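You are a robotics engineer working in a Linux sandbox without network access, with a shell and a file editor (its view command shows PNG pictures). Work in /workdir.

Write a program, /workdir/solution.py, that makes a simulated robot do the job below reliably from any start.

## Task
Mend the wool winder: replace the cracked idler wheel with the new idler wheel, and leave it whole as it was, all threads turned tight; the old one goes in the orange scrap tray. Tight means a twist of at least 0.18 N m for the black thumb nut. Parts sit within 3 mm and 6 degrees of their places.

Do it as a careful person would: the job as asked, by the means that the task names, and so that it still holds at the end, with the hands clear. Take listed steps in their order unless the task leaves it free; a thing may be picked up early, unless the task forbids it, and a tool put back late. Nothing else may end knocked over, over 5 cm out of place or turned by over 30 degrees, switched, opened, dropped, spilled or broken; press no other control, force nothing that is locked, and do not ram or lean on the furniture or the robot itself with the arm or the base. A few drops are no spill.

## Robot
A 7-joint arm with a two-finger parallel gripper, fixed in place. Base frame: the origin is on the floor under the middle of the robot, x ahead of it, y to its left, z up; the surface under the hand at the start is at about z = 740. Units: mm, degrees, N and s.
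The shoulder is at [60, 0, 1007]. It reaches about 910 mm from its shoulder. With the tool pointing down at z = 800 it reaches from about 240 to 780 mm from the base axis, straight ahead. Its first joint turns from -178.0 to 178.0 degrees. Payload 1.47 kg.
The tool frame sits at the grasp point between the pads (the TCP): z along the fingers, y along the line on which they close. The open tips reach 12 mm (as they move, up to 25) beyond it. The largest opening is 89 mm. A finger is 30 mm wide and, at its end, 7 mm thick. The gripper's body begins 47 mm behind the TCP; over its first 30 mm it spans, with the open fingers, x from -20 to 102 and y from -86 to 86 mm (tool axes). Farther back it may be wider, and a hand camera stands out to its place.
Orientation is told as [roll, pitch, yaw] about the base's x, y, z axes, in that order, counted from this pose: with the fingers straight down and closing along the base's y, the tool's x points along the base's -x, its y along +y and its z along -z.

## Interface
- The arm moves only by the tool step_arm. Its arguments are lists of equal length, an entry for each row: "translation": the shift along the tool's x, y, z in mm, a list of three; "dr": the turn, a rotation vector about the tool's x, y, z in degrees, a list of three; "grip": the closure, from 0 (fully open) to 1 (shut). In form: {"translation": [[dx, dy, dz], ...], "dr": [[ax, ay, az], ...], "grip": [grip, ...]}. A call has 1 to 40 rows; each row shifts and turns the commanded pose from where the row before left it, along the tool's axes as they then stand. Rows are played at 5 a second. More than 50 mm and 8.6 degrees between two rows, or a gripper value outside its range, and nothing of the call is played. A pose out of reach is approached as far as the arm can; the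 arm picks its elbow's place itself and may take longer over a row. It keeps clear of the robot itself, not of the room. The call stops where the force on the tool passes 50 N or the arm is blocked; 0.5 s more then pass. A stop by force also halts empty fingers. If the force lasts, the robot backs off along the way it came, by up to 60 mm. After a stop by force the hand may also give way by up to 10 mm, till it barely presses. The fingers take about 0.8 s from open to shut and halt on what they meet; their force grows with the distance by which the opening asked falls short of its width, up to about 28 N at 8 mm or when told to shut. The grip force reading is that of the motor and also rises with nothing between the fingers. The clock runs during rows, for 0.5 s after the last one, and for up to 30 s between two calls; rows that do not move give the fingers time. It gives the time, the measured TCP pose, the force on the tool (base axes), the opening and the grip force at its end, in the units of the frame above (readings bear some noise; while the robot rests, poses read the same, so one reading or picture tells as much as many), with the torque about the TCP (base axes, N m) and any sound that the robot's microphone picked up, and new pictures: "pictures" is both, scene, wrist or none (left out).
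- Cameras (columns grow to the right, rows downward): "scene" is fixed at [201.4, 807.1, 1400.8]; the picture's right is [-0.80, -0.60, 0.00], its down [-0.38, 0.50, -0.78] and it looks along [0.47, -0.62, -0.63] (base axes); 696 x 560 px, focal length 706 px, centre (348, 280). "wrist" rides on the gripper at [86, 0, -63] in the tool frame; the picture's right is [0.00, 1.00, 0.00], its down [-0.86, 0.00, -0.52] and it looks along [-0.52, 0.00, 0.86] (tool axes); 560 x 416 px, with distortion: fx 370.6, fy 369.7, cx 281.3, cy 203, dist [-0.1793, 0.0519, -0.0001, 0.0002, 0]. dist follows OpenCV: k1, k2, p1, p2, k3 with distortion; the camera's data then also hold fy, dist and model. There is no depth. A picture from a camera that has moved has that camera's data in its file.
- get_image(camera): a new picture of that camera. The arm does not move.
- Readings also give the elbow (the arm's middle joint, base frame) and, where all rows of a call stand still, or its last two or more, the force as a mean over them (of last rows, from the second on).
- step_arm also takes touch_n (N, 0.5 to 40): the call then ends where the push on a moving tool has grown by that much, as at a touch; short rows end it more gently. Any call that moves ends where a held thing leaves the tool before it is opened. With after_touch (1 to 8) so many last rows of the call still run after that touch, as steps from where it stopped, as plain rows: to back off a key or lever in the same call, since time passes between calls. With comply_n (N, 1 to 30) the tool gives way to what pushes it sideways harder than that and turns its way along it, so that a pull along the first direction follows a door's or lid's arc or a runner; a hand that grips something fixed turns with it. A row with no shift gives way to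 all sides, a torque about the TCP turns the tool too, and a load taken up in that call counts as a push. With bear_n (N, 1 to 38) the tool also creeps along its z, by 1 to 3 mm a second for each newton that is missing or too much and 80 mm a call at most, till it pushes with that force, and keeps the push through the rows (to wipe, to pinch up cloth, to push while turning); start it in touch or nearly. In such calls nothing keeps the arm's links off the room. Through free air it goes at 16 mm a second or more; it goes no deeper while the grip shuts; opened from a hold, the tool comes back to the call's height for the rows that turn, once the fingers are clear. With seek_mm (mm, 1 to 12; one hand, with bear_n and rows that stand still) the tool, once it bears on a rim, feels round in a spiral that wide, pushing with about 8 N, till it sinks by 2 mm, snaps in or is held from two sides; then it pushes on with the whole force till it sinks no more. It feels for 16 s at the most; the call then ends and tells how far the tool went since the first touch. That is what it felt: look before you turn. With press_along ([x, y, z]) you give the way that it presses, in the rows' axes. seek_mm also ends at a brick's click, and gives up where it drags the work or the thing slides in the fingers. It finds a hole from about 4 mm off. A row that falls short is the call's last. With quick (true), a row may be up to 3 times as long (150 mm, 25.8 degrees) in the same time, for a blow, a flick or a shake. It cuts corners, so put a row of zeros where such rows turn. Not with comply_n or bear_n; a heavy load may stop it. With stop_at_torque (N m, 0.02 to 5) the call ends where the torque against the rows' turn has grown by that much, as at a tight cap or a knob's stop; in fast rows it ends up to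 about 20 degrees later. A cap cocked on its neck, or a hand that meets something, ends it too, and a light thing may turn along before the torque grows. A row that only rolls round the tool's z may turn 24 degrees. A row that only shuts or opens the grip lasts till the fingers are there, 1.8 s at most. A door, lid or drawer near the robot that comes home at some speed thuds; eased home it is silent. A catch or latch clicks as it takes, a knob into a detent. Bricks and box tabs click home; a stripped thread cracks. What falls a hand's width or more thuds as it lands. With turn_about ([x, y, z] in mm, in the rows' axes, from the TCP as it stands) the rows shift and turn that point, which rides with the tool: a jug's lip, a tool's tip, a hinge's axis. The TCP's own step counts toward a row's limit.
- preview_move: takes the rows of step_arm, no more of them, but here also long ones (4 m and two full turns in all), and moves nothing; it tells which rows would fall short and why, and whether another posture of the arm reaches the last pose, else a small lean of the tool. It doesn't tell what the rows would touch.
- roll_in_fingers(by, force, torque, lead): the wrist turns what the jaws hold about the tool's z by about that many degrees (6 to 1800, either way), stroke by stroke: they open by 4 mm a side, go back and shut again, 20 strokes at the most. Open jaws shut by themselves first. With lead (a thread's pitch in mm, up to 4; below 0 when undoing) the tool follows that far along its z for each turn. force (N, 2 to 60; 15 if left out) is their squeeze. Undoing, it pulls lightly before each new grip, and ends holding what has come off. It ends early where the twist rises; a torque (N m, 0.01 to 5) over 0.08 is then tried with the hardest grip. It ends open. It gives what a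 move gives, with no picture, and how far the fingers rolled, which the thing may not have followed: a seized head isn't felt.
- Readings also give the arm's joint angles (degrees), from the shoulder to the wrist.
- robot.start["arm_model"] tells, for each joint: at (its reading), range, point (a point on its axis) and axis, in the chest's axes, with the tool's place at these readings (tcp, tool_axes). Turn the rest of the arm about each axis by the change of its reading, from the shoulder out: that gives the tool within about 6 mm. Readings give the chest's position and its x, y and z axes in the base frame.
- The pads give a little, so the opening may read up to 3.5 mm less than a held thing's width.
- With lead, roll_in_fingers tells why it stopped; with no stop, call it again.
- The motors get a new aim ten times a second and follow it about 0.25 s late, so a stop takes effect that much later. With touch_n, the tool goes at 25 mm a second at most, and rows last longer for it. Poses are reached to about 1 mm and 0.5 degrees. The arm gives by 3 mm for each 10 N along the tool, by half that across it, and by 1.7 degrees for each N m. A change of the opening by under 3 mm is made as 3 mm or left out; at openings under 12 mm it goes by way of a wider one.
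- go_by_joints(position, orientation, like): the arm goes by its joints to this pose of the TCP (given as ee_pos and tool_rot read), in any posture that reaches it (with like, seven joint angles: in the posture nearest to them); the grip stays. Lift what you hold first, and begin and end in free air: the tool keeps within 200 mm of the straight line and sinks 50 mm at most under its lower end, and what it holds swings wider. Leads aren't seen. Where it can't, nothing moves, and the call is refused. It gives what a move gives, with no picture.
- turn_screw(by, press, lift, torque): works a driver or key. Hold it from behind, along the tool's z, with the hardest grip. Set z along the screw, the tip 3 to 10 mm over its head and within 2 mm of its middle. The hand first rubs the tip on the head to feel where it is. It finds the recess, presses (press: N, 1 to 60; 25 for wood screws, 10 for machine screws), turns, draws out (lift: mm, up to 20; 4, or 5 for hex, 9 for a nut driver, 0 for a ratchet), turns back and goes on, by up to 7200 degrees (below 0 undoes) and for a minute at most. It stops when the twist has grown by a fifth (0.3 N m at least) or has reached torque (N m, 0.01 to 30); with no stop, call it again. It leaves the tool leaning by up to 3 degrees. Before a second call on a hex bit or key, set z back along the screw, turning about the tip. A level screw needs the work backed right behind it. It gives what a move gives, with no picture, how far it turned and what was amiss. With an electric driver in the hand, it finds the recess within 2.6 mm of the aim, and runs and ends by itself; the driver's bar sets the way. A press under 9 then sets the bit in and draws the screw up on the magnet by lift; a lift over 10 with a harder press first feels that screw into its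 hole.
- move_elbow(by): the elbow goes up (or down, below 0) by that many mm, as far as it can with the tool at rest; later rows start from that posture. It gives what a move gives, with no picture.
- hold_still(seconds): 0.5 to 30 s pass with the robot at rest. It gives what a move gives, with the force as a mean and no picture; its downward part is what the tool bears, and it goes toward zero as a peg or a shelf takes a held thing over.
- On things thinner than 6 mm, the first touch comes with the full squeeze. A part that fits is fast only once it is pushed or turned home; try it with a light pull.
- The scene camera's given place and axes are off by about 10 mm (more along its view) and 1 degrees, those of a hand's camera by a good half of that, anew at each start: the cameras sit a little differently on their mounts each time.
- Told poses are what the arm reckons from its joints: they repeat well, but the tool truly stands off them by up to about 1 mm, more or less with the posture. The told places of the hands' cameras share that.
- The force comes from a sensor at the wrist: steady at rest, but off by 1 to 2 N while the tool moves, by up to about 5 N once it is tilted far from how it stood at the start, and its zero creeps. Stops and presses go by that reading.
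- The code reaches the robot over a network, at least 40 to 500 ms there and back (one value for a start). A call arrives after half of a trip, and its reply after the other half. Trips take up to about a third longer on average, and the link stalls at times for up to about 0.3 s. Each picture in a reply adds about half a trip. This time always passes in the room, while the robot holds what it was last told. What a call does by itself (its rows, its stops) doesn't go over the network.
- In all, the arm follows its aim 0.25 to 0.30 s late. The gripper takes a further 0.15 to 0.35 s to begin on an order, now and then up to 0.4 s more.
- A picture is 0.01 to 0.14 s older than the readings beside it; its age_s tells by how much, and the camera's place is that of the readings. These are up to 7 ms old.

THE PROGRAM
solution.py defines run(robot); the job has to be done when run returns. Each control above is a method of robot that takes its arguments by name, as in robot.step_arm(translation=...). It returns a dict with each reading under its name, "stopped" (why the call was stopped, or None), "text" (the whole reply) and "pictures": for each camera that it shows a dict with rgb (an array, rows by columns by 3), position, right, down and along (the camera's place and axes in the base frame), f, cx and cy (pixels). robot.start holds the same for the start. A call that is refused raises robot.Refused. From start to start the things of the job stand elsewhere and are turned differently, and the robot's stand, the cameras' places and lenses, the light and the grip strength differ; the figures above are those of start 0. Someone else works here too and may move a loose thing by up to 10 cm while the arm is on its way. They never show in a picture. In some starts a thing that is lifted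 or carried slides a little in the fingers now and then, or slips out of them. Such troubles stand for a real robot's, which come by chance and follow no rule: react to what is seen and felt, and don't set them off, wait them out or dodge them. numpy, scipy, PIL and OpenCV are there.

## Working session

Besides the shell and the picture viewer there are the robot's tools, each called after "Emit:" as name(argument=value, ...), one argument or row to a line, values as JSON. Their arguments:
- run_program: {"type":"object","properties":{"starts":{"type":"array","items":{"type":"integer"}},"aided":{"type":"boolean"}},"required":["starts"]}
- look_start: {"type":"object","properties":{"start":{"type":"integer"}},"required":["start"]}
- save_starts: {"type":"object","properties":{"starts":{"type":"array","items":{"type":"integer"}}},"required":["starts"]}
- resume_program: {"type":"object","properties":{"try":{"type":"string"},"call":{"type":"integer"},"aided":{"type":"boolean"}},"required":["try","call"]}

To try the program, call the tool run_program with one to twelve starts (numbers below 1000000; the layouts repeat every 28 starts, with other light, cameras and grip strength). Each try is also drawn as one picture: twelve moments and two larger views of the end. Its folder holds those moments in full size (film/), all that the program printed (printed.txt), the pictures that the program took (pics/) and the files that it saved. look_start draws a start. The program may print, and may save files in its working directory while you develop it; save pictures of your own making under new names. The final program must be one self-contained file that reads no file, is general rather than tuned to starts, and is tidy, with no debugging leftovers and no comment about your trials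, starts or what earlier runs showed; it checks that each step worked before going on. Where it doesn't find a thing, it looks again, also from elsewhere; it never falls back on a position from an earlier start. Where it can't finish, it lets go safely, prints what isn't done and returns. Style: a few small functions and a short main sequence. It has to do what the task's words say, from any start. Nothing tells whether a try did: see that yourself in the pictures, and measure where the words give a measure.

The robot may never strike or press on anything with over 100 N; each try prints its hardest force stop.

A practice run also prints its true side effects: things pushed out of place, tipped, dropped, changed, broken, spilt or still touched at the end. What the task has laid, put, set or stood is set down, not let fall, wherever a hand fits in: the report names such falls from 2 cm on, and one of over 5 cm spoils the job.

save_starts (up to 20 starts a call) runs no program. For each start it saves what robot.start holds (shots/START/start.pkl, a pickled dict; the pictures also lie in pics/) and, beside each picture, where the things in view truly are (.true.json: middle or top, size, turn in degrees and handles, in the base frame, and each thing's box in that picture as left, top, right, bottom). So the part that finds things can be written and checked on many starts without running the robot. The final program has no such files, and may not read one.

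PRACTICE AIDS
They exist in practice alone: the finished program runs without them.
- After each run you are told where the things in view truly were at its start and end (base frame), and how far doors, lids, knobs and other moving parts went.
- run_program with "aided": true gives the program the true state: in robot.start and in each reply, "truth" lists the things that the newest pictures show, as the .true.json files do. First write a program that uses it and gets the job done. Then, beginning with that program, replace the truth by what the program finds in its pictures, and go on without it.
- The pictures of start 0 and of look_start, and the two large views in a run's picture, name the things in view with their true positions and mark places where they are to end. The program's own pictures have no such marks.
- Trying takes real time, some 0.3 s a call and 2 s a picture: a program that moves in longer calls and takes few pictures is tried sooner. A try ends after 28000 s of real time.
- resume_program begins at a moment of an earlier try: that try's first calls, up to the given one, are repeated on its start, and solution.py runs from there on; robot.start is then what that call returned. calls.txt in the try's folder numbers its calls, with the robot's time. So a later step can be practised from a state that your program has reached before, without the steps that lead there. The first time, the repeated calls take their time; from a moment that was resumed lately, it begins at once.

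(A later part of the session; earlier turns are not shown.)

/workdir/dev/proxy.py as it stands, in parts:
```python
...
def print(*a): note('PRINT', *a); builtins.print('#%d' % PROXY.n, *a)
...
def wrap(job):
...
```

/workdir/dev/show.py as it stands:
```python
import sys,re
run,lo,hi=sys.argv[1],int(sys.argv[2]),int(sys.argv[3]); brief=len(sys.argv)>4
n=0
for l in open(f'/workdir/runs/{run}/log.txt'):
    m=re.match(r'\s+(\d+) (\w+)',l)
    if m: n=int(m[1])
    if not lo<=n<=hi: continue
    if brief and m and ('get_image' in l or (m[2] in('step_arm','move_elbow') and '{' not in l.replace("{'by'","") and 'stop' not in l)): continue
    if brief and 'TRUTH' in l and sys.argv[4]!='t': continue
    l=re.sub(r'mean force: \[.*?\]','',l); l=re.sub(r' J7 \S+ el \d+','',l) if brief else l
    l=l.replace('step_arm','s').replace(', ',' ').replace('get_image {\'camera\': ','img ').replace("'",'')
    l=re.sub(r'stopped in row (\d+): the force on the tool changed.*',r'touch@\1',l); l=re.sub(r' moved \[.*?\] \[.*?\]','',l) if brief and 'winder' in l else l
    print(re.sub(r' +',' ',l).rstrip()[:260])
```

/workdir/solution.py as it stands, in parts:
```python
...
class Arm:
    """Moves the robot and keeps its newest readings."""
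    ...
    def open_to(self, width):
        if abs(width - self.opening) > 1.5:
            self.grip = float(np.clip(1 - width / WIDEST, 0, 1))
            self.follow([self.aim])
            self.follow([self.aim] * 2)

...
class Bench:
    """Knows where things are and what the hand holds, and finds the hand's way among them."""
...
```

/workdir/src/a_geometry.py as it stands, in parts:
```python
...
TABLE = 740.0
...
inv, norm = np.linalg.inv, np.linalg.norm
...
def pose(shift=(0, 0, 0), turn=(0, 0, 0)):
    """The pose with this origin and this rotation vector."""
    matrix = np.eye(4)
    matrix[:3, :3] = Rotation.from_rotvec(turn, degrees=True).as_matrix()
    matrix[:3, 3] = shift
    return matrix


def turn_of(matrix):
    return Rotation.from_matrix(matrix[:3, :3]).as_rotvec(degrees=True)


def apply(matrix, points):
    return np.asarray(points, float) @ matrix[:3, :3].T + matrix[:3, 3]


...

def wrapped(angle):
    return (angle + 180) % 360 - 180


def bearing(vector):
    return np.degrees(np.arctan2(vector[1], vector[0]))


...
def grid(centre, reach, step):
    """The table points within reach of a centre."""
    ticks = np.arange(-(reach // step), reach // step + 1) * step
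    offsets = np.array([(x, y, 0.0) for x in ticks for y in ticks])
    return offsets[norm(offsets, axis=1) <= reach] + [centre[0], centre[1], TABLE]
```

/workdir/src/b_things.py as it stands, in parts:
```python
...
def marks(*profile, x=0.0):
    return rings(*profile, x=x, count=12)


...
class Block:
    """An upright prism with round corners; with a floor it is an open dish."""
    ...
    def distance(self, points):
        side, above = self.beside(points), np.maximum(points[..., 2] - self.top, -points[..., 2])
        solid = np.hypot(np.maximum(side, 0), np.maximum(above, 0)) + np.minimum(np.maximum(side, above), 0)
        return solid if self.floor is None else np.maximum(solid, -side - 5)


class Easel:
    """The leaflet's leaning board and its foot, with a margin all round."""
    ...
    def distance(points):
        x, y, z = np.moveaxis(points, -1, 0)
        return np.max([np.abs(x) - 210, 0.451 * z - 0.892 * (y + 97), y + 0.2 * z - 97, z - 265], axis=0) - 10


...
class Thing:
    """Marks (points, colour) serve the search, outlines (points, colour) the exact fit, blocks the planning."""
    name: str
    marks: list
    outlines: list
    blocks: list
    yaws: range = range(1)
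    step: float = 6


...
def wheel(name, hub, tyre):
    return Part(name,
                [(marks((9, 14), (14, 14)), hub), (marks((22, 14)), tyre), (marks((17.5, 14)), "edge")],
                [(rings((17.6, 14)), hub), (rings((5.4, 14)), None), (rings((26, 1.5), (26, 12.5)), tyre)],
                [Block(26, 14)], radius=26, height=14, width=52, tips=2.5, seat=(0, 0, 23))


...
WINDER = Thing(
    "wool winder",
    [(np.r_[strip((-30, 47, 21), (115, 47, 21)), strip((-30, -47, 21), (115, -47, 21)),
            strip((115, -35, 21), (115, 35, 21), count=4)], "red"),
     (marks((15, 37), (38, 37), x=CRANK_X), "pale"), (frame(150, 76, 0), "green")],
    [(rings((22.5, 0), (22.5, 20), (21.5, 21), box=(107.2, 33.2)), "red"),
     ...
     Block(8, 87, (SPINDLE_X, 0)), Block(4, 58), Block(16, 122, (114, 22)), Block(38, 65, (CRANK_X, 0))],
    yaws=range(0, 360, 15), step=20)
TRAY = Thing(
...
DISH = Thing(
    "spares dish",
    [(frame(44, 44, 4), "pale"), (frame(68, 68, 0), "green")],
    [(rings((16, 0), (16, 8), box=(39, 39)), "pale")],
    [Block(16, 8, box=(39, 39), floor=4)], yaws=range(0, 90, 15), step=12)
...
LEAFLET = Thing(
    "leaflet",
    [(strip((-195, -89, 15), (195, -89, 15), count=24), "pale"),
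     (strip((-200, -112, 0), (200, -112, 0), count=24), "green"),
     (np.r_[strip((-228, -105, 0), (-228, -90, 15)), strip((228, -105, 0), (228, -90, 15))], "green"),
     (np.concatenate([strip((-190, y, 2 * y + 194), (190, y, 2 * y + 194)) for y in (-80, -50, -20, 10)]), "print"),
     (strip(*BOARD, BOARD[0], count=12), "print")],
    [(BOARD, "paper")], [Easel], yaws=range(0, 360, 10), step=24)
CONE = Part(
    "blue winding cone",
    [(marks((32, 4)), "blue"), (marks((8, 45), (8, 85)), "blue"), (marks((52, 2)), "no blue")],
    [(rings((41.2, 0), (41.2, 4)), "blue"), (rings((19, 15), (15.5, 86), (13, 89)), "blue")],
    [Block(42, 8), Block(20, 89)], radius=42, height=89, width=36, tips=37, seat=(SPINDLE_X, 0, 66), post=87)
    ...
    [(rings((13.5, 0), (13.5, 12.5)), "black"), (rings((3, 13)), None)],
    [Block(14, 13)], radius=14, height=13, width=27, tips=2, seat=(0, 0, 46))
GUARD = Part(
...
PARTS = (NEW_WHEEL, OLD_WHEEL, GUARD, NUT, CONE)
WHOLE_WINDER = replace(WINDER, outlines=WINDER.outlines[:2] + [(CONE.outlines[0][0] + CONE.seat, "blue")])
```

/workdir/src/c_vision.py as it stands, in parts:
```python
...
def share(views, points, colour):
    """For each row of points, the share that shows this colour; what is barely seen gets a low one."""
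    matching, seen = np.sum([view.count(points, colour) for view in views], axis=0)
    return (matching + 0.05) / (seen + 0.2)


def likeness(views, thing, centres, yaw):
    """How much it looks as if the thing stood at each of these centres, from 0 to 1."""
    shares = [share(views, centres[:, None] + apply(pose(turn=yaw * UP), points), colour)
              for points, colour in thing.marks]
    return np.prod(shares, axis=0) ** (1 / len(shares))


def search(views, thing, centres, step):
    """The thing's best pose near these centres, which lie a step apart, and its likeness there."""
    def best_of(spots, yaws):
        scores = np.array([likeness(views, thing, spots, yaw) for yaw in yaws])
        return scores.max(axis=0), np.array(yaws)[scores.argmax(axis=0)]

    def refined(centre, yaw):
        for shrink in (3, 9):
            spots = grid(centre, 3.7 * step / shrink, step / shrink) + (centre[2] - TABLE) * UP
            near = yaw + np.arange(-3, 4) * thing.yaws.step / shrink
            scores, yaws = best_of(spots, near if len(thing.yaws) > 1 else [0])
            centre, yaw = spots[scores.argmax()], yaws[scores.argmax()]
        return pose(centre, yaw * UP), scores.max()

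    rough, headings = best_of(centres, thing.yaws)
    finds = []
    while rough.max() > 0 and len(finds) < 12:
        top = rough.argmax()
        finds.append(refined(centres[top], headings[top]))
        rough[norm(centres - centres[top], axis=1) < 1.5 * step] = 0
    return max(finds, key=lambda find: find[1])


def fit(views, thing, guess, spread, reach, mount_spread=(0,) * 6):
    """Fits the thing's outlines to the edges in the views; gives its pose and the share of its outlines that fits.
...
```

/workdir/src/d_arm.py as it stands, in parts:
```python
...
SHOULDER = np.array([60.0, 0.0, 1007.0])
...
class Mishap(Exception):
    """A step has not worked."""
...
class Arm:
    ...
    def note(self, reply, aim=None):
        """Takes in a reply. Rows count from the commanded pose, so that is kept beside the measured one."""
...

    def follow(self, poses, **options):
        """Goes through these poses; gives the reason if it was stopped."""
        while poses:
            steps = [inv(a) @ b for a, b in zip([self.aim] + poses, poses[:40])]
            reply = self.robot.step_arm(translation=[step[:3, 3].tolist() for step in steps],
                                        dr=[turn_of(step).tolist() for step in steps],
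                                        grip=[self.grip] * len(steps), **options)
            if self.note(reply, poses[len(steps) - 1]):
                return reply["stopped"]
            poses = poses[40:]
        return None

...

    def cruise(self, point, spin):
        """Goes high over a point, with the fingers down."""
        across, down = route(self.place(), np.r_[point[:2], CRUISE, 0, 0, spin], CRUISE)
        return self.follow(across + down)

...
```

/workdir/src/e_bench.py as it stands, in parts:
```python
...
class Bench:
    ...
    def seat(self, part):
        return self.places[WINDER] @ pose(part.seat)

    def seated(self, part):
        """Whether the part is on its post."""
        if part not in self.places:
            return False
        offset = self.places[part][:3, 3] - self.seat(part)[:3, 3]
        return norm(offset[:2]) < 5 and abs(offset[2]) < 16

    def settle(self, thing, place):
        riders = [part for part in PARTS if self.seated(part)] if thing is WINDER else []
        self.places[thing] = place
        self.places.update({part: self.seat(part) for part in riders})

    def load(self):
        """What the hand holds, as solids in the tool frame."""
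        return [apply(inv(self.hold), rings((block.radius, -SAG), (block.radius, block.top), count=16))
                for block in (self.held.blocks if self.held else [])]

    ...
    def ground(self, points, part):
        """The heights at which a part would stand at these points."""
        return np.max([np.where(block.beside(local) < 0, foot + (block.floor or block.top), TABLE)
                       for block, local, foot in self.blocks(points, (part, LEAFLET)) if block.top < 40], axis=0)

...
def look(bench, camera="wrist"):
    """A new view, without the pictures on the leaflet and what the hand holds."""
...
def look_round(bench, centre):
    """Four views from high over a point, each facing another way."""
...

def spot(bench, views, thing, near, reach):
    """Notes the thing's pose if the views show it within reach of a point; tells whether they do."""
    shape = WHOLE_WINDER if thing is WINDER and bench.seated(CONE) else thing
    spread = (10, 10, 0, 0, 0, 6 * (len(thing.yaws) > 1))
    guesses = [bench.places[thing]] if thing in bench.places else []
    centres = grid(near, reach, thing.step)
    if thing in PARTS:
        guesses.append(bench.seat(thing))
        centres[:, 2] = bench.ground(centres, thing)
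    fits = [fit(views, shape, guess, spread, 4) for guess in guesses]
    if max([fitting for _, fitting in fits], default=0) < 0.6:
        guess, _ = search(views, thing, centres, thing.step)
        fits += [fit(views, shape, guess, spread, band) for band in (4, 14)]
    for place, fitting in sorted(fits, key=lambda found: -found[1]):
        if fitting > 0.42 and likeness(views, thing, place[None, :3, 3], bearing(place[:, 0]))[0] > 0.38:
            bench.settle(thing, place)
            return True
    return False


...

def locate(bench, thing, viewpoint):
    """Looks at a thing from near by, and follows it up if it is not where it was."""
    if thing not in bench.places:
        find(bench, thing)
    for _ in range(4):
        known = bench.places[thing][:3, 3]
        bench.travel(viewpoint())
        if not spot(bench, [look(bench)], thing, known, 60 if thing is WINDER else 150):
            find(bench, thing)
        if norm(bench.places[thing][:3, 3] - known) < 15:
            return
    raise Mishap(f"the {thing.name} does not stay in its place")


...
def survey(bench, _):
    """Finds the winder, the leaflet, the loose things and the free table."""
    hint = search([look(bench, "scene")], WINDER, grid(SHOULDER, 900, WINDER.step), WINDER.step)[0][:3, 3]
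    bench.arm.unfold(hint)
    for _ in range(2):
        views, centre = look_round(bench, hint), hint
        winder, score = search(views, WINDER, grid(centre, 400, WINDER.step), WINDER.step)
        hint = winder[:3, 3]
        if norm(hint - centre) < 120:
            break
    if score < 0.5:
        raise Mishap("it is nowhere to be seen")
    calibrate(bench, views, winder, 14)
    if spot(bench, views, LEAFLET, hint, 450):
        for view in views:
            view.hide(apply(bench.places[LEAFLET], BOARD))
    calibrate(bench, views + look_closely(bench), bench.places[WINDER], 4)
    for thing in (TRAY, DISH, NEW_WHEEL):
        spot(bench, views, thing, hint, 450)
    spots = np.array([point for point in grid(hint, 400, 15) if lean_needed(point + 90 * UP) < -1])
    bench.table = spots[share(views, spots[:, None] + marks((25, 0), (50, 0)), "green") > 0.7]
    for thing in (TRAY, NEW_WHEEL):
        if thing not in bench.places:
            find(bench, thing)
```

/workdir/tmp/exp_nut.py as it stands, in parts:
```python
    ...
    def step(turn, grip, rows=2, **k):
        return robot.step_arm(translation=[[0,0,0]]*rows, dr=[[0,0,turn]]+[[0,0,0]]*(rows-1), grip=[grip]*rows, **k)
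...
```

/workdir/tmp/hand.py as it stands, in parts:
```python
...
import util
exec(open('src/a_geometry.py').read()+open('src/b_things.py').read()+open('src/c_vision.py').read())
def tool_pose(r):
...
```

```bash
cd /workdir && python3 - <<'E'
def sub(f,a,b,n=1):
    s=open(f).read(); assert s.count(a)>=1,(f,a); s=s.replace(a,b) if n==0 else s.replace(a,b,n); open(f,'w').write(s)
def cut(f,a,b,new):
    s=open(f).read(); i=s.index(a); j=s.index(b,i); open(f,'w').write(s[:i]+new+s[j:])
cut('src/d_arm.py','    def follow(','    def cruise(','''    def follow(self, poses, step=40, **options):
        """Goes straight from pose to pose, in rows no longer than a step; gives the reason if it was stopped."""
        poses = [row for a, b in zip([self.aim] + poses, poses) for row in between(a, b, step)]
        while poses:
            rows = [inv(a) @ b for a, b in zip([self.aim] + poses, poses[:40])]
            reply = self.robot.step_arm(translation=[row[:3, 3].tolist() for row in rows],
                                        dr=[turn_of(row).tolist() for row in rows],
                                        grip=[self.grip] * len(rows), **options)
            if self.note(reply, poses[len(rows) - 1]):
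                return reply["stopped"]
            poses = poses[40:]
        return None

    def slide(self, goal, step=20, **options):
        return self.follow([goal, goal], step, **options)

''')
sub('src/a_geometry.py','def wrapped(','''def between(start, goal, step):
    """The poses that lead straight to a goal, a step and 8 degrees apart at the most."""
    change = inv(start) @ goal
    count = int(max(norm(change[:3, 3]) / step, norm(turn_of(change)) / 8)) + 1
    return [start @ pose(part * change[:3, 3], part * turn_of(change)) for part in np.arange(1, count + 1) / count]


def wrapped(''')
cut('src/e_bench.py','def spot(','def locate(','''def candidates(bench, views, thing, near, reach):
    """The points within reach where the thing could stand: off the leaflet, and on table, dish, tray or winder."""
    centres = grid(near, reach, thing.step)
    possible = np.ones(len(centres), bool)
    if thing in PARTS:
        centres[:, 2] = bench.ground(centres, thing)
        round_it = centres[:, None] + marks((thing.radius + 12, 0))
        possible = (centres[:, 2] > TABLE) | (share(views, round_it, "green") > 0.35)
    if thing is not LEAFLET and LEAFLET in bench.places:
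        possible &= Easel.distance(apply(inv(bench.places[LEAFLET]), centres)) > 0
    return centres[possible] if possible.any() else centres[:1]


def spot(bench, views, thing, near, reach):
    """Notes the thing's pose if the views show it within reach of a point; tells whether they do."""
    shape = WHOLE_WINDER if thing is WINDER and bench.seated(CONE) else thing
    spread = (10, 10, 0, 0, 0, 6 * (len(thing.yaws) > 1))
    guesses = [bench.places[thing]] if thing in bench.places else []
    if thing in PARTS:
        guesses.append(bench.seat(thing))
    fits = [fit(views, shape, guess, spread, 4) for guess in guesses]
    if max([fitting for _, fitting in fits], default=0) < 0.6:
        guess, _ = search(views, thing, candidates(bench, views, thing, near, reach))
        fits += [fit(views, shape, guess, spread, band) for band in (4, 14)]
    for place, fitting in sorted(fits, key=lambda found: -found[1]):
        if fitting > 0.42 and likeness(views, thing, place[None, :3, 3], bearing(place[:, 0]))[0] > thing.least:
            bench.settle(thing, place)
            return True
    return False


def likely_places(bench, thing):
    """Where the thing was last, where the fixed camera has it, and beyond both ends of the winder."""
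    yield bench.places.get(thing, bench.arm.tool)[:3, 3]
    scene, winder = [look(bench, "scene")], bench.places[WINDER]
    yield search(scene, thing, candidates(bench, scene, thing, winder[:3, 3], 480))[0][:3, 3]
    yield from apply(winder, [(180, 0, 0), (-180, 0, 0)])


def find(bench, thing):
    """Looks for a thing from above, at one place after another."""
    for centre in likely_places(bench, thing):
        views = look_round(bench, centre)
        if DISH not in bench.places:
            spot(bench, views, DISH, centre, 450)
        if spot(bench, views, thing, centre, 450):
            return
    raise Mishap(f"the {thing.name} is nowhere to be seen")


''')
sub('src/e_bench.py','grid(SHOULDER, 900, WINDER.step), WINDER.step)','grid(SHOULDER, 900, WINDER.step))')
sub('src/e_bench.py','grid(centre, 400, WINDER.step), WINDER.step)','grid(centre, 400, WINDER.step))')
f='src/c_vision.py'
sub(f,'''def search(views, thing, centres, step):
    """The thing's best pose near these centres, which lie a step apart, and its likeness there."""''','''def search(views, thing, centres):
    """The thing's best pose near these centres, and its likeness there."""''')
sub(f,'3.7 * step / shrink, step / shrink)','3.7 * thing.step / shrink, thing.step / shrink)')
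sub(f,'< 1.5 * step]','< 1.5 * thing.step]')
f='src/b_things.py'
sub(f,'''    yaws: range = range(1)
    step: float = 6
''','''    yaws: range = range(1)    # that the search tries
    step: float = 6           # of the search's grid
    least: float = 0.55       # likeness that a find must have
''')
sub(f,'yaws=range(0, 360, 15), step=20)','yaws=range(0, 360, 15), step=20, least=0.38)')
sub(f,'[Easel], yaws=range(0, 360, 10), step=24)','[Easel], yaws=range(0, 360, 10), step=24, least=0.45)')
sub(f,'[Block(26, 14)], radius=26','[Block(26, 14)], least=0.38, radius=26')
sub(f,'[Block(14, 13)], radius=14','[Block(14, 13)], least=0.45, radius=14')
E
dev/build.sh dev; grep -n "search(" src/*.py
```

```text
1161 solution.py
src/c_vision.py:146:def search(views, thing, centres):
src/e_bench.py:186:        guess, _ = search(views, thing, candidates(bench, views, thing, near, reach))
src/e_bench.py:199:    yield search(scene, thing, candidates(bench, scene, thing, winder[:3, 3], 480))[0][:3, 3]
src/e_bench.py:234:    hint = search([look(bench, "scene")], WINDER, grid(SHOULDER, 900, WINDER.step))[0][:3, 3]
src/e_bench.py:238:        winder, score = search(views, WINDER, grid(centre, 400, WINDER.step))
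```

```bash
cd /workdir && cat dev/trouble.py; for r in 012 014 016 017; do python3 dev/trouble.py $r | awk '/^0/{h=$0;next} /SLIDE/{print h,$0}' | cut -c1-170; done | head -60; python3 dev/show.py 016_start61 158 168 | cut -c1-200; python3 dev/show.py 016_start66 181 188 | cut -c1-200
```

```text
import sys,re,pickle,glob,numpy as np
from scipy.spatial.transform import Rotation as R
np.set_printoptions(precision=0,suppress=True,linewidth=200)
W={'new idler wheel':51.5,'cracked idler wheel':51,'wheel guard':58,'black thumb nut':26.7,'blue winding cone':35}
for d in sorted(glob.glob(f'/workdir/runs/{sys.argv[1]}_*'),key=lambda d:int(d.split('start')[1])):
    log=pickle.load(open(d+'/log.pkl','rb')); last={}; rel={}; out=[]; prevheld=None
    for n,(name,kw,r) in enumerate(log):
        if 'ee_pos' not in r: continue
        p=np.array(r['ee_pos']); M=R.from_euler('xyz',r['tool_rot'],degrees=True).as_matrix(); held=None
        for t in r.get('truth',[]) or []:
            if 'centre' not in t or t['name'] in('crank wheel','cone spindle'): continue
            c=np.array(t['centre']); k=t['name']; q=M.T@(c-p)
            if k in W and abs(r['opening']-W[k])<4 and r['gripper_force']>15 and np.linalg.norm(q[:2])<25 and -60<q[2]<0:
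                held=k
                if k in rel and (np.linalg.norm(q-rel[k][0])>2.9 or abs(t['tilt']-rel[k][1])>3) and name!='roll_in_fingers': out.append(f'#{n} SLIDE {k} {q-rel[k][0]} tilt {t["tilt"]} z {c[2]}')
                rel[k]=(q,t['tilt'])
            else:
                was=rel.pop(k,None)
                if k in last and np.linalg.norm(c-last[k])>(8 if was is None else 4) and name!='roll_in_fingers': out.append(f'#{n} {"DROP" if was else "MOVED"} {k} {last[k]} by {c-last[k]} tilt {t.get("tilt")} hand {np.linalg.norm(p-last[k]):.0f} away')
            last[k]=c
    print(d.split('/')[-1],*out,sep='\n   ')
012_start45    #79 SLIDE cracked idler wheel [ 1.  0. -6.] tilt 0 z 816.0
012_start48    #80 SLIDE cracked idler wheel [-0.  0. -7.] tilt 1 z 855.0
012_start48    #102 SLIDE new idler wheel [-0. -0. -0.] tilt 6 z 889.0
012_start48    #103 SLIDE new idler wheel [ 0.  0. -0.] tilt 0 z 888.0
012_start48    #119 SLIDE new idler wheel [ 1. -0.  0.] tilt 11 z 890.0
012_start48    #120 SLIDE new idler wheel [ 0. -0. -1.] tilt 20 z 849.0
012_start48    #122 SLIDE new idler wheel [-0. -0.  0.] tilt 1 z 826.0
012_start51    #204 SLIDE blue winding cone [-0.  0. -8.] tilt 0 z 877.0
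014_start53    #30 SLIDE blue winding cone [ -1.   1. -26.] tilt 6 z 788.0
014_start58    #80 SLIDE cracked idler wheel [-0.  0. -6.] tilt 0 z 856.0
014_start58    #117 SLIDE new idler wheel [-0. -0.  0.] tilt 5 z 847.0
014_start58    #119 SLIDE new idler wheel [ 0.  0. -2.] tilt 0 z 822.0
014_start58    #142 SLIDE wheel guard [-1.  0. -1.] tilt 4 z 844.0
014_start58    #144 SLIDE wheel guard [ 0.  0. -0.] tilt 0 z 821.0
014_start58    #166 SLIDE black thumb nut [ 1. -1.  0.] tilt 5 z 847.0
014_start58    #168 SLIDE black thumb nut [0. 0. 0.] tilt 0 z 824.0
014_start58    #207 SLIDE blue winding cone [ 0.  0. -0.] tilt 6 z 885.0
014_start58    #209 SLIDE blue winding cone [-1.  0.  0.] tilt 0 z 892.0
016_start56    #80 SLIDE cracked idler wheel [ 2.  1. -2.] tilt 0 z 838.0
016_start56    #209 SLIDE blue winding cone [ 0.  1. -1.] tilt 4 z 884.0
016_start56    #211 SLIDE blue winding cone [-0. -0. -0.] tilt 0 z 890.0
016_start61    #83 SLIDE cracked idler wheel [-0. -0. -5.] tilt 0 z 769.0
016_start64    #141 SLIDE wheel guard [-0. -1. -0.] tilt 4 z 860.0
016_start64    #166 SLIDE black thumb nut [ 0. -0. -0.] tilt 4 z 847.0
016_start64    #168 SLIDE black thumb nut [-0. -0. -0.] tilt 0 z 824.0
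016_start64    #201 SLIDE blue winding cone [-0.  1.  0.] tilt 5 z 884.0
016_start64    #203 SLIDE blue winding cone [-0. -1.  1.] tilt 0 z 892.0
017_start70    #67 SLIDE black thumb nut [ 0. -0.  4.] tilt 0 z 848.0
017_start76    #50 SLIDE blue winding cone [-0. -1. -4.] tilt 0 z 906.0
017_start76    #238 SLIDE blue winding cone [ -0.  -0. -15.] tilt 0 z 785.0
017_start79    #105 SLIDE cracked idler wheel [ 1. -0. -8.] tilt 0 z 814.0
017_start79    #256 SLIDE blue winding cone [ 0. -1. -1.] tilt 4 z 851.0
 158 s 1 t 543.3 p [562.0 230.1 832.1] r [0.1 -0.1 -134.8] F [0.3 -0.2 0.7] Tz -0.01 o 44.8 J7 -15.1 el 1250
 159 s 2 t 544.5 p [561.9 230.1 832.1] r [0.1 -0.1 -134.8] F [0.5 0.3 0.4] Tz 0.0 o 44.8 J7 -15.1 el 1250
 160 s 4 {touch_n: 8} t 547.5 p [562.4 230.3 788.6] r [0.1 -0.1 -134.8] F [0.2 -0.1 0.3] Tz 0.0 o 44.8 J7 -14.0 el 1235
 161 img wrist}
 fit black thumb nut 1 0.80 [561.2 230.5 740. ] moved [-0.4 -0.2 0. ] [0. 0. 0.] err [-1.8 -0.5 0. ] z 0.0 tilt 0.0/0
 162 s 7 {touch_n: 5} t 550.3 p [561.8 230.4 767.4] r [0.1 -0.1 -134.8] F [0.0 0.1 0.5] Tz 0.0 o 44.8 J7 -13.5 el 1227
 163 s 1 t 552.0 p [561.8 230.5 767.6] r [0.1 -0.1 -134.8] F [0.2 0.0 0.5] Tz 0.0 o 28.0 J7 -13.5 el 1227
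 164 s 2 t 553.2 p [561.8 230.5 767.6] r [0.1 -0.1 -134.8] F [0.2 0.3 0.5] Tz 0.01 o 28.0 J7 -13.5 el 1227
 165 s 4 t 555.0 p [562.1 230.3 782.4] r [0.1 -0.1 -134.8] F [0.2 0.2 0.3] Tz 0.0 o 0.0 J7 -13.8 el 1233 stopped in row 4: the held thing left the tool; the commanded pose is now the measured one
PRINT black thumb nut: it has slipped out of the fingers
 166 s 1 t 556.5 p [562.1 230.4 782.3] r [0.1 -0.1 -134.8] F [0.5 -0.1 0.4] Tz -0.01 o 14.0 J7 -13.8 el 1233
 167 s 2 t 557.7 p [562.1 230.3 782.3] r [0.1 -0.1 -134.8] F [0.3 0.4 0.5] Tz 0.0 o 14.0 J7 -13.8 el 1233
 168 s 12 t 561.0 p [562.1 230.8 837.7] r [0.1 -0.1 -134.8] F [0.3 0.0 0.2] Tz 0.0 o 14.0 J7 -15.1 el 1251
 181 img wrist}
 fit black thumb nut 1 0.80 [505.2 386.9 740. ] moved [ 0.1 -0.2 0. ] [0. 0. 0.] err [ 0.2 -1.1 0. ] z 0.0 tilt 0.0/0
 182 s 7 {touch_n: 5} t 530.4 p [505.6 387.3 767.1] r [-0.2 0.0 -60.0] F [-0.6 0.5 0.1] Tz 0.02 o 44.8 J7 -51.7 el 1161
 183 s 1 t 532.1 p [505.7 387.3 767.3] r [-0.2 0.0 -60.0] F [-0.6 0.3 0.0] Tz 0.02 o 26.3 J7 -51.7 el 1161
 184 s 2 t 533.1 p [505.7 387.3 767.3] r [-0.2 0.0 -60.0] F [-0.5 0.4 0.0] Tz 0.02 o 26.3 J7 -51.7 el 1161
 TRUTH moved black thumb nut [505.0 388.0 747.0] -> [505.0 388.0 761.0] tilt 0
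 185 s 5 t 534.7 p [505.7 387.7 781.4] r [-0.2 0.0 -60.0] F [-0.5 0.4 -0.4] Tz 0.02 o 26.3 J7 -52.3 el 1168
 TRUTH moved black thumb nut [505.0 388.0 761.0] -> [514.0 383.0 746.0] tilt 0
 186 s 11 t 536.2 p [549.1 356.5 834.9] r [0.1 0.1 -65.5] F [-0.3 0.1 -0.3] Tz 0.02 o 0.0 J7 -54.6 el 1181 stopped in row 5: the held thing left the tool; the commanded pose is now the measured one
PRINT black thumb nut: it has slipped out of the fingers
 187 s 1 t 537.4 p [549.0 356.1 835.2] r [0.1 0.1 -65.4] F [-0.9 0.6 0.1] Tz 0.02 o 14.1 J7 -54.7 el 1182
 188 s 2 t 538.4 p [549.0 356.1 835.2] r [0.1 0.1 -65.4] F [-0.8 0.5 0.2] Tz 0.01 o 14.1 J7 -54.7 el 1182
```

```bash
cd /workdir && cat > dev/drops.py <<'E'

# ---- development: let go of the load at random on the way
_travel, _follow = Bench.travel, Arm.follow
RNG = np.random.default_rng(); DROPPED = {}
def travel_(bench, goal):
    arm = bench.arm
    key = (bench.held.name, STEP_NOW[0]) if bench.held else None
    far = norm((goal - arm.tool)[:2, 3]) > 80
    if key and far and key not in DROPPED:
        DROPPED[key] = True
        if RNG.random() < (0.25 if bench.held is CONE else 0.6):
            def follow_(self, poses, *a, **k):
                Arm.follow = _follow
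                _follow(self, poses[:RNG.integers(1, len(poses) + 1)] , *a, **k)
                note('INJECT', key, 'foot at', (self.tool @ inv(bench.hold))[:3, 3])
                self.open_to(bench.held.width + 10); self.open_to(0)
                t = PROXY.truth.get(bench.held.name); note('LANDED', key, t and (t['centre'], t['tilt']))
                return 'the held thing left the tool'
            Arm.follow = follow_
    try: _travel(bench, goal)
    finally: Arm.follow = _follow
Bench.travel = travel_
STEP_NOW = [None]; _attempt2 = attempt
def attempt(bench, step, thing):
    STEP_NOW[0] = step.__name__; return _attempt2(bench, step, thing)
E
cat > dev/build.sh <<'E'
#!/bin/bash
# build.sh [dev [drops]]
cd /workdir; cat src/[a-z]_*.py > solution.py
if [ "$1" = dev ]; then cat dev/proxy.py >> solution.py; [ "$2" = drops ] && cat dev/drops.py >> solution.py; echo 'run = wrap(run)' >> solution.py; fi
python3 -m py_compile solution.py && wc -l solution.py
E
dev/build.sh dev drops
```

```text
1186 solution.py
```

Emit:
run_program(
  starts=[72,73,75,76,80,81,82,83],
  aided=true,
)

```text
start 72: the program ran to its end; ended at 1404 s after 547 calls; force stops 0; side effects: none; picture: runs/018_start72/film.png
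truly, at the start (base frame, mm): wool winder base middle [690.0, 280.0, 791.0], turned -99.0 degrees; crank wheel middle [702.0, 354.0, 784.0], turned -99.0 degrees; cone spindle middle [682.0, 233.0, 795.0], turned -99.0 degrees; new idler wheel middle [570.0, 605.0, 751.0], turned -98.0 degrees; wheel guard middle [690.0, 280.0, 782.0], turned -99.0 degrees; blue winding cone middle [682.0, 233.0, 850.0], turned -99.0 degrees; black thumb nut middle [690.0, 280.0, 793.0], turned -99.0 degrees; cracked idler wheel middle [690.0, 280.0, 770.0], turned -99.0 degrees; orange scrap tray inside top [618.0, 6.0, 744.0], turned -83.0 degrees
truly, at the end (base frame, mm): wool winder base middle [690.0, 280.0, 791.0], turned -99.0 degrees; crank wheel middle [702.0, 354.0, 784.0], turned -99.0 degrees; cone spindle middle [682.0, 233.0, 795.0], turned -99.0 degrees; new idler wheel middle [570.0, 605.0, 751.0], turned -98.0 degrees; wheel guard middle [690.0, 280.0, 782.0], turned -99.0 degrees; blue winding cone middle [554.0, 281.0, 784.0], turned -90.0 degrees; black thumb nut middle [547.0, 399.0, 753.0], turned -123.0 degrees; cracked idler wheel middle [690.0, 280.0, 770.0], turned -99.0 degrees; orange scrap tray inside top [618.0, 6.0, 744.0], turned -83.0 degrees; winder leaflet middle [880.0, 310.0, 873.0], turned -90.0 degrees; white spares dish middle [570.0, 605.0, 744.0], turned -98.0 degrees
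#82 black thumb nut: it has slipped out of the fingers
#171 black thumb nut: it was not between the fingers
#278 black thumb nut: it was not between the fingers
#382 black thumb nut: it was not between the fingers
#454 black thumb nut: it was not between the fingers
#498 black thumb nut: the black thumb nut is nowhere to be seen
#544 black thumb nut: the black thumb nut is nowhere to be seen
#548 Not done: take off the black thumb nut
#548 Not done: take off the wheel guard
#548 Not done: scrap the cracked idler wheel
#548 Not done: put on the new idler wheel
#548 Not done: put on the wheel guard
#548 Not done: put on the black thumb nut
#548 Not done: put on the blue winding cone
#548 real 1555.8125658035278 cpu 57.743716769

start 73: the program ran to its end; ended at 674 s after 324 calls; force stops 0; side effects: none; picture: runs/018_start73/film.png
truly, at the start (base frame, mm): wool winder base middle [670.0, 280.0, 791.0], turned -73.0 degrees; crank wheel middle [648.0, 352.0, 784.0], turned -73.0 degrees; cone spindle middle [685.0, 234.0, 795.0], turned -73.0 degrees; new idler wheel middle [649.0, 546.0, 751.0], turned -79.0 degrees; wheel guard middle [670.0, 280.0, 782.0], turned -73.0 degrees; blue winding cone middle [685.0, 234.0, 850.0], turned -73.0 degrees; black thumb nut middle [670.0, 280.0, 793.0], turned -73.0 degrees; cracked idler wheel middle [670.0, 280.0, 770.0], turned -73.0 degrees; orange scrap tray inside top [625.0, -29.0, 744.0], turned -82.0 degrees; orange scrap tray middle [625.0, -29.0, 755.0], turned -82.0 degrees
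truly, at the end (base frame, mm): wool winder base middle [670.0, 280.0, 791.0], turned -73.0 degrees; crank wheel middle [648.0, 352.0, 784.0], turned -73.0 degrees; cone spindle middle [685.0, 234.0, 795.0], turned -73.0 degrees; new idler wheel middle [649.0, 546.0, 751.0], turned -79.0 degrees; wheel guard middle [670.0, 280.0, 782.0], turned -73.0 degrees; blue winding cone middle [582.0, 189.0, 767.0], turned -74.0 degrees; black thumb nut middle [670.0, 280.0, 793.0], turned -73.0 degrees; orange scrap tray inside top [625.0, -29.0, 744.0], turned -82.0 degrees; white spares dish middle [649.0, 546.0, 744.0], turned -79.0 degrees; winder leaflet middle [880.0, 260.0, 873.0], turned -90.0 degrees
#59 blue winding cone: it has slipped out of the fingers
#95 blue winding cone: the blue winding cone is nowhere to be seen
#139 blue winding cone: the blue winding cone is nowhere to be seen
#183 blue winding cone: the blue winding cone is nowhere to be seen
#229 blue winding cone: the blue winding cone is nowhere to be seen
#275 blue winding cone: the blue winding cone is nowhere to be seen
#321 blue winding cone: the blue winding cone is nowhere to be seen
#325 Not done: take off the blue winding cone
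#325 Not done: take off the black thumb nut
#325 Not done: take off the wheel guard
#325 Not done: scrap the cracked idler wheel
#325 Not done: put on the new idler wheel
#325 Not done: put on the wheel guard
#325 Not done: put on the black thumb nut
#325 Not done: put on the blue winding cone
#325 real 641.4267168045044 cpu 34.784871606

start 75: the program ran to its end; ended at 1364 s after 408 calls; force stops 0; side effects: none; picture: runs/018_start75/film.png
truly, at the start (base frame, mm): wool winder base middle [573.0, 328.0, 791.0], turned 120.0 degrees; crank wheel middle [610.0, 264.0, 784.0], turned 120.0 degrees; cone spindle middle [549.0, 370.0, 795.0], turned 120.0 degrees; new idler wheel middle [856.0, 240.0, 751.0], turned 117.0 degrees; wheel guard middle [573.0, 328.0, 782.0], turned 120.0 degrees; blue winding cone middle [549.0, 370.0, 850.0], turned 120.0 degrees; black thumb nut middle [573.0, 328.0, 793.0], turned 120.0 degrees; cracked idler wheel middle [573.0, 328.0, 770.0], turned 120.0 degrees; orange scrap tray inside top [415.0, 514.0, 744.0], turned 134.0 degrees; winder leaflet middle [427.0, 173.0, 873.0], turned 136.0 degrees
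truly, at the end (base frame, mm): wool winder base middle [573.0, 328.0, 791.0], turned 120.0 degrees; crank wheel middle [610.0, 264.0, 784.0], turned 120.0 degrees; cone spindle middle [549.0, 370.0, 795.0], turned 123.0 degrees; new idler wheel middle [573.0, 328.0, 770.0], turned 57.0 degrees; wheel guard middle [574.0, 328.0, 782.0], turned 126.0 degrees; blue winding cone middle [549.0, 371.0, 850.0], turned 105.0 degrees; black thumb nut middle [573.0, 328.0, 793.0], turned -62.0 degrees; cracked idler wheel middle [415.0, 513.0, 751.0], turned -137.0 degrees; orange scrap tray inside top [415.0, 514.0, 744.0], turned 134.0 degrees; winder leaflet middle [427.0, 173.0, 873.0], turned 136.0 degrees; orange scrap tray middle [415.0, 514.0, 755.0], turned 134.0 degrees
#140 new idler wheel: it has slipped out of the fingers
#221 wheel guard: it has slipped out of the fingers
#300 black thumb nut: it has slipped out of the fingers
#409 real 1816.5182342529297 cpu 72.610426888

start 76: the program ran to its end; ended at 1158 s after 424 calls; force stops 0; side effects: none; picture: runs/018_start76/film.png
truly, at the start (base frame, mm): wool winder base middle [589.0, 145.0, 791.0], turned 84.0 degrees; crank wheel middle [580.0, 71.0, 784.0], turned 84.0 degrees; cone spindle middle [594.0, 194.0, 795.0], turned 84.0 degrees; new idler wheel middle [678.0, -126.0, 751.0], turned 88.0 degrees; wheel guard middle [589.0, 145.0, 782.0], turned 84.0 degrees; blue winding cone middle [594.0, 194.0, 850.0], turned 84.0 degrees; black thumb nut middle [589.0, 145.0, 793.0], turned 84.0 degrees; cracked idler wheel middle [589.0, 145.0, 770.0], turned 84.0 degrees; orange scrap tray inside top [617.0, 394.0, 744.0], turned 94.0 degrees; winder leaflet middle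 [406.0, 117.0, 873.0], turned 90.0 degrees
truly, at the end (base frame, mm): 
#44 blue winding cone: it has slipped out of the fingers
#94 black thumb nut: it has slipped out of the fingers
#140 wheel guard: it has slipped out of the fingers
#191 cracked idler wheel: it has slipped out of the fingers
#246 new idler wheel: it has slipped out of the fingers
#336 black thumb nut: it has slipped out of the fingers
#425 real 1573.9108533859253 cpu 30.455508664

start 80: the program ran to its end; ended at 967 s after 303 calls; force stops 0; side effects: none; picture: runs/018_start80/film.png
truly, at the start (base frame, mm): wool winder base middle [643.0, 194.0, 791.0], turned -69.0 degrees; crank wheel middle [616.0, 264.0, 784.0], turned -69.0 degrees; cone spindle middle [660.0, 149.0, 795.0], turned -69.0 degrees; new idler wheel middle [603.0, 469.0, 751.0], turned -69.0 degrees; wheel guard middle [643.0, 194.0, 782.0], turned -69.0 degrees; blue winding cone middle [660.0, 149.0, 850.0], turned -69.0 degrees; black thumb nut middle [643.0, 194.0, 793.0], turned -69.0 degrees; cracked idler wheel middle [643.0, 194.0, 770.0], turned -69.0 degrees; orange scrap tray inside top [642.0, -56.0, 744.0], turned -99.0 degrees; orange scrap tray middle [642.0, -56.0, 755.0], turned -99.0 degrees
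truly, at the end (base frame, mm): wool winder base middle [643.0, 194.0, 791.0], turned -69.0 degrees; crank wheel middle [616.0, 264.0, 784.0], turned -68.0 degrees; cone spindle middle [661.0, 149.0, 795.0], turned -69.0 degrees; new idler wheel middle [643.0, 194.0, 770.0], turned -31.0 degrees; wheel guard middle [644.0, 195.0, 782.0], turned 180.0 degrees; blue winding cone middle [661.0, 149.0, 850.0], turned -53.0 degrees; black thumb nut middle [643.0, 194.0, 793.0], turned 148.0 degrees; cracked idler wheel middle [642.0, -56.0, 751.0], turned 172.0 degrees; orange scrap tray inside top [642.0, -56.0, 744.0], turned -99.0 degrees; winder leaflet middle [883.0, 136.0, 873.0], turned -89.0 degrees; orange scrap tray middle [642.0, -56.0, 755.0], turned -99.0 degrees
#110 cracked idler wheel: it has slipped out of the fingers
#304 real 1362.3041815757751 cpu 21.367228354

start 81: the program ran to its end; ended at 1507 s after 587 calls; force stops 0; side effects: none; picture: runs/018_start81/film.png
truly, at the start (base frame, mm): wool winder base middle [646.0, 263.0, 791.0], turned -106.0 degrees; crank wheel middle [666.0, 335.0, 784.0], turned -106.0 degrees; cone spindle middle [633.0, 216.0, 795.0], turned -106.0 degrees; new idler wheel middle [561.0, 517.0, 751.0], turned -96.0 degrees; wheel guard middle [646.0, 263.0, 782.0], turned -106.0 degrees; blue winding cone middle [633.0, 216.0, 850.0], turned -106.0 degrees; black thumb nut middle [646.0, 263.0, 793.0], turned -106.0 degrees; cracked idler wheel middle [646.0, 263.0, 770.0], turned -106.0 degrees; orange scrap tray inside top [624.0, -5.0, 744.0], turned -100.0 degrees; orange scrap tray middle [624.0, -5.0, 755.0], turned -100.0 degrees
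truly, at the end (base frame, mm): wool winder base middle [646.0, 263.0, 791.0], turned -106.0 degrees; crank wheel middle [666.0, 335.0, 784.0], turned -106.0 degrees; cone spindle middle [633.0, 216.0, 795.0], turned -106.0 degrees; new idler wheel middle [561.0, 517.0, 751.0], turned -96.0 degrees; wheel guard middle [646.0, 263.0, 782.0], turned -106.0 degrees; blue winding cone middle [512.0, 282.0, 784.0], turned -90.0 degrees; black thumb nut middle [606.0, 303.0, 775.0], turned -80.0 degrees; cracked idler wheel middle [646.0, 263.0, 770.0], turned -108.0 degrees; orange scrap tray inside top [624.0, -5.0, 744.0], turned -100.0 degrees; winder leaflet middle [869.0, 190.0, 873.0], turned -89.0 degrees; white spares dish middle [561.0, 517.0, 744.0], turned -96.0 degrees; orange scrap tray middle [624.0, -5.0, 755.0], turned -100.0 degrees
#72 black thumb nut: it has slipped out of the fingers
#152 black thumb nut: it was not between the fingers
#232 black thumb nut: it was not between the fingers
#320 black thumb nut: it was not between the fingers
#408 black thumb nut: it was not between the fingers
#496 black thumb nut: it was not between the fingers
#584 black thumb nut: it was not between the fingers
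#588 Not done: take off the black thumb nut
#588 Not done: take off the wheel guard
#588 Not done: scrap the cracked idler wheel
#588 Not done: put on the new idler wheel
#588 Not done: put on the wheel guard
#588 Not done: put on the black thumb nut
#588 Not done: put on the blue winding cone
#588 real 1693.8671607971191 cpu 71.280744605

start 82: the program ran to its end; ended at 185 s after 74 calls; force stops 0; side effects: none; picture: runs/018_start82/film.png
truly, at the start (base frame, mm): wool winder base middle [669.0, 280.0, 791.0], turned -73.0 degrees; crank wheel middle [647.0, 351.0, 784.0], turned -73.0 degrees; cone spindle middle [683.0, 233.0, 795.0], turned -73.0 degrees; new idler wheel middle [624.0, 549.0, 751.0], turned -78.0 degrees; wheel guard middle [669.0, 280.0, 782.0], turned -73.0 degrees; blue winding cone middle [683.0, 233.0, 850.0], turned -73.0 degrees; black thumb nut middle [669.0, 280.0, 793.0], turned -73.0 degrees; cracked idler wheel middle [669.0, 280.0, 770.0], turned -73.0 degrees; orange scrap tray inside top [605.0, 29.0, 744.0], turned -80.0 degrees
truly, at the end (base frame, mm): wool winder base middle [669.0, 280.0, 791.0], turned -73.0 degrees; crank wheel middle [647.0, 351.0, 784.0], turned -73.0 degrees; cone spindle middle [683.0, 233.0, 795.0], turned -72.0 degrees; new idler wheel middle [624.0, 549.0, 751.0], turned -78.0 degrees; wheel guard middle [669.0, 280.0, 782.0], turned -73.0 degrees; blue winding cone middle [466.0, 214.0, 784.0], turned -52.0 degrees; black thumb nut middle [669.0, 280.0, 793.0], turned -73.0 degrees; cracked idler wheel middle [669.0, 280.0, 770.0], turned -73.0 degrees; orange scrap tray inside top [605.0, 29.0, 744.0], turned -80.0 degrees; orange scrap tray middle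 [605.0, 29.0, 755.0], turned -80.0 degrees
#49 blue winding cone: the held thing left the tool
#52 blue winding cone: stopped in row 5: the force on the tool changed by as much as was asked; the commanded pose now lies on the row's line, as far along as the tool got
#55 blue winding cone: stopped in row 4: the force on the tool changed by as much as was asked; the commanded pose now lies on the row's line, as far along as the tool got
#58 blue winding cone: stopped in row 3: the force on the tool changed by as much as was asked; the commanded pose now lies on the row's line, as far along as the tool got
#61 blue winding cone: stopped in row 3: the force on the tool changed by as much as was asked; the commanded pose now lies on the row's line, as far along as the tool got
#64 blue winding cone: stopped in row 3: the force on the tool changed by as much as was asked; the commanded pose now lies on the row's line, as far along as the tool got
#67 blue winding cone: stopped in row 3: the force on the tool changed by as much as was asked; the commanded pose now lies on the row's line, as far along as the tool got
#75 Not done: take off the blue winding cone
#75 Not done: take off the black thumb nut
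#75 Not done: take off the wheel guard
#75 Not done: scrap the cracked idler wheel
#75 Not done: put on the new idler wheel
#75 Not done: put on the wheel guard
#75 Not done: put on the black thumb nut
#75 Not done: put on the blue winding cone
#75 real 217.8630702495575 cpu 12.363439516

start 83: the program ran to its end; ended at 710 s after 241 calls; force stops 0; side effects: none; picture: runs/018_start83/film.png
truly, at the start (base frame, mm): wool winder base middle [656.0, 325.0, 791.0], turned -95.0 degrees; crank wheel middle [662.0, 400.0, 784.0], turned -95.0 degrees; cone spindle middle [652.0, 277.0, 795.0], turned -95.0 degrees; new idler wheel middle [635.0, 644.0, 751.0], turned -83.0 degrees; wheel guard middle [656.0, 325.0, 782.0], turned -95.0 degrees; blue winding cone middle [652.0, 277.0, 850.0], turned -95.0 degrees; black thumb nut middle [656.0, 325.0, 793.0], turned -95.0 degrees; cracked idler wheel middle [656.0, 325.0, 770.0], turned -95.0 degrees; orange scrap tray inside top [612.0, 71.0, 744.0], turned -97.0 degrees
truly, at the end (base frame, mm): wool winder base middle [656.0, 325.0, 791.0], turned -95.0 degrees; crank wheel middle [662.0, 400.0, 784.0], turned -95.0 degrees; cone spindle middle [652.0, 277.0, 795.0], turned -95.0 degrees; new idler wheel middle [635.0, 644.0, 751.0], turned -83.0 degrees; wheel guard middle [656.0, 326.0, 783.0], turned -95.0 degrees; blue winding cone middle [519.0, 294.0, 784.0], turned -90.0 degrees; black thumb nut middle [636.0, 336.0, 792.0], turned -93.0 degrees; cracked idler wheel middle [656.0, 325.0, 770.0], turned -95.0 degrees; orange scrap tray inside top [612.0, 71.0, 744.0], turned -97.0 degrees; winder leaflet middle [856.0, 385.0, 873.0], turned -89.0 degrees; orange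 scrap tray middle [612.0, 71.0, 755.0], turned -97.0 degrees; white spares dish middle [635.0, 644.0, 744.0], turned -83.0 degrees
#72 black thumb nut: it has slipped out of the fingers
#93 black thumb nut: it was not between the fingers
#122 black thumb nut: it was not between the fingers
#151 black thumb nut: it was not between the fingers
#180 black thumb nut: it was not between the fingers
#209 black thumb nut: it was not between the fingers
#238 black thumb nut: it was not between the fingers
#242 Not done: take off the black thumb nut
#242 Not done: take off the wheel guard
#242 Not done: scrap the cracked idler wheel
#242 Not done: put on the new idler wheel
#242 Not done: put on the wheel guard
#242 Not done: put on the black thumb nut
#242 Not done: put on the blue winding cone
#242 real 922.2681221961975 cpu 23.819838913
```

```bash
cd /workdir && for s in 72 73 75 76 80 81 82 83; do echo == $s; grep -h "INJECT\|LANDED" runs/018_start$s/log.txt | paste - - | sed "s/LANDED ([^)]*)//" | cut -c1-200; done; python3 - <<'E'
import pickle
for s in (72,73,76,81,82,83):
    log=pickle.load(open(f'/workdir/runs/018_start{s}/log.pkl','rb')); T={}
    for _,_,r in log:
        for t in r.get('truth',[]) or []: T[t['name']]=t
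    print(s,[(k[-9:],T[k]['centre'],T[k]['tilt']) for k in ('black thumb nut','blue winding cone','wheel guard','new idler wheel','cracked idler wheel')])
E
```

```text
== 72
INJECT ('black thumb nut', 'take_off') foot at [601.6 355.4 837.8]	 ([562.0, 384.0, 753.0], 90)
== 73
INJECT ('blue winding cone', 'take_off') foot at [575.4 207.1 866.7]	 ([582.0, 189.0, 767.0], 107)
== 75
INJECT ('new idler wheel', 'put_on') foot at [835.6 254.2 944.2]	 ([836.0, 252.0, 751.0], 0)
INJECT ('wheel guard', 'put_on') foot at [321.1 435.8 839.7]	 ([322.0, 438.0, 744.0], 0)
INJECT ('black thumb nut', 'put_on') foot at [615.8 409.1 839.8]	 ([669.0, 395.0, 747.0], 178)
== 76
INJECT ('blue winding cone', 'take_off') foot at [680.4 172.  867.5]	 ([721.0, 154.0, 784.0], 0)
INJECT ('wheel guard', 'take_off') foot at [694.  10. 838.]	 ([693.0, 9.0, 744.0], 0)
INJECT ('cracked idler wheel', 'scrap') foot at [609.3 185.6 864.8]	 ([645.0, 172.0, 769.0], 180)
INJECT ('new idler wheel', 'put_on') foot at [598.9 -70.  790.1]	 ([678.0, -126.0, 751.0], 0)
INJECT ('black thumb nut', 'put_on') foot at [708.1 250.4 775.8]	 ([709.0, 249.0, 746.0], 0)
== 80
INJECT ('cracked idler wheel', 'scrap') foot at [643.2 194.8 829.8]	 ([643.0, 195.0, 770.0], 0)
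== 81
INJECT ('black thumb nut', 'take_off') foot at [630.7 280.8 839.1]	 ([606.0, 303.0, 775.0], 90)
== 82
INJECT ('blue winding cone', 'take_off') foot at [660.6 230.4 868.5]	 ([662.0, 235.0, 870.0], 7)
== 83
INJECT ('black thumb nut', 'take_off') foot at [637.9 335.5 839.1]	 ([636.0, 336.0, 792.0], 4)
72 [('thumb nut', [547.0, 399.0, 753.0], 90), ('ding cone', [554.0, 281.0, 784.0], 0), ('eel guard', [690.0, 280.0, 782.0], 0), ('ler wheel', [570.0, 605.0, 751.0], 0), ('ler wheel', [690.0, 280.0, 770.0], 0)]
73 [('thumb nut', [670.0, 280.0, 793.0], 0), ('ding cone', [582.0, 189.0, 767.0], 107), ('eel guard', [670.0, 280.0, 782.0], 0), ('ler wheel', [649.0, 546.0, 751.0], 0), ('ler wheel', [670.0, 280.0, 770.0], 0)]
76 [('thumb nut', [709.0, 249.0, 746.0], 0), ('ding cone', [723.0, 115.0, 784.0], 0), ('eel guard', [738.0, 10.0, 744.0], 0), ('ler wheel', [678.0, -126.0, 751.0], 0), ('ler wheel', [615.0, 394.0, 751.0], 179)]
81 [('thumb nut', [606.0, 303.0, 775.0], 90), ('ding cone', [512.0, 282.0, 784.0], 0), ('eel guard', [646.0, 263.0, 782.0], 0), ('ler wheel', [561.0, 517.0, 751.0], 0), ('ler wheel', [646.0, 263.0, 770.0], 0)]
82 [('thumb nut', [669.0, 280.0, 793.0], 0), ('ding cone', [466.0, 214.0, 784.0], 0), ('eel guard', [669.0, 280.0, 782.0], 0), ('ler wheel', [624.0, 549.0, 751.0], 0), ('ler wheel', [669.0, 280.0, 770.0], 0)]
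83 [('thumb nut', [636.0, 336.0, 792.0], 4), ('ding cone', [519.0, 294.0, 784.0], 0), ('eel guard', [656.0, 326.0, 783.0], 4), ('ler wheel', [635.0, 644.0, 751.0], 0), ('ler wheel', [656.0, 325.0, 770.0], 0)]
```

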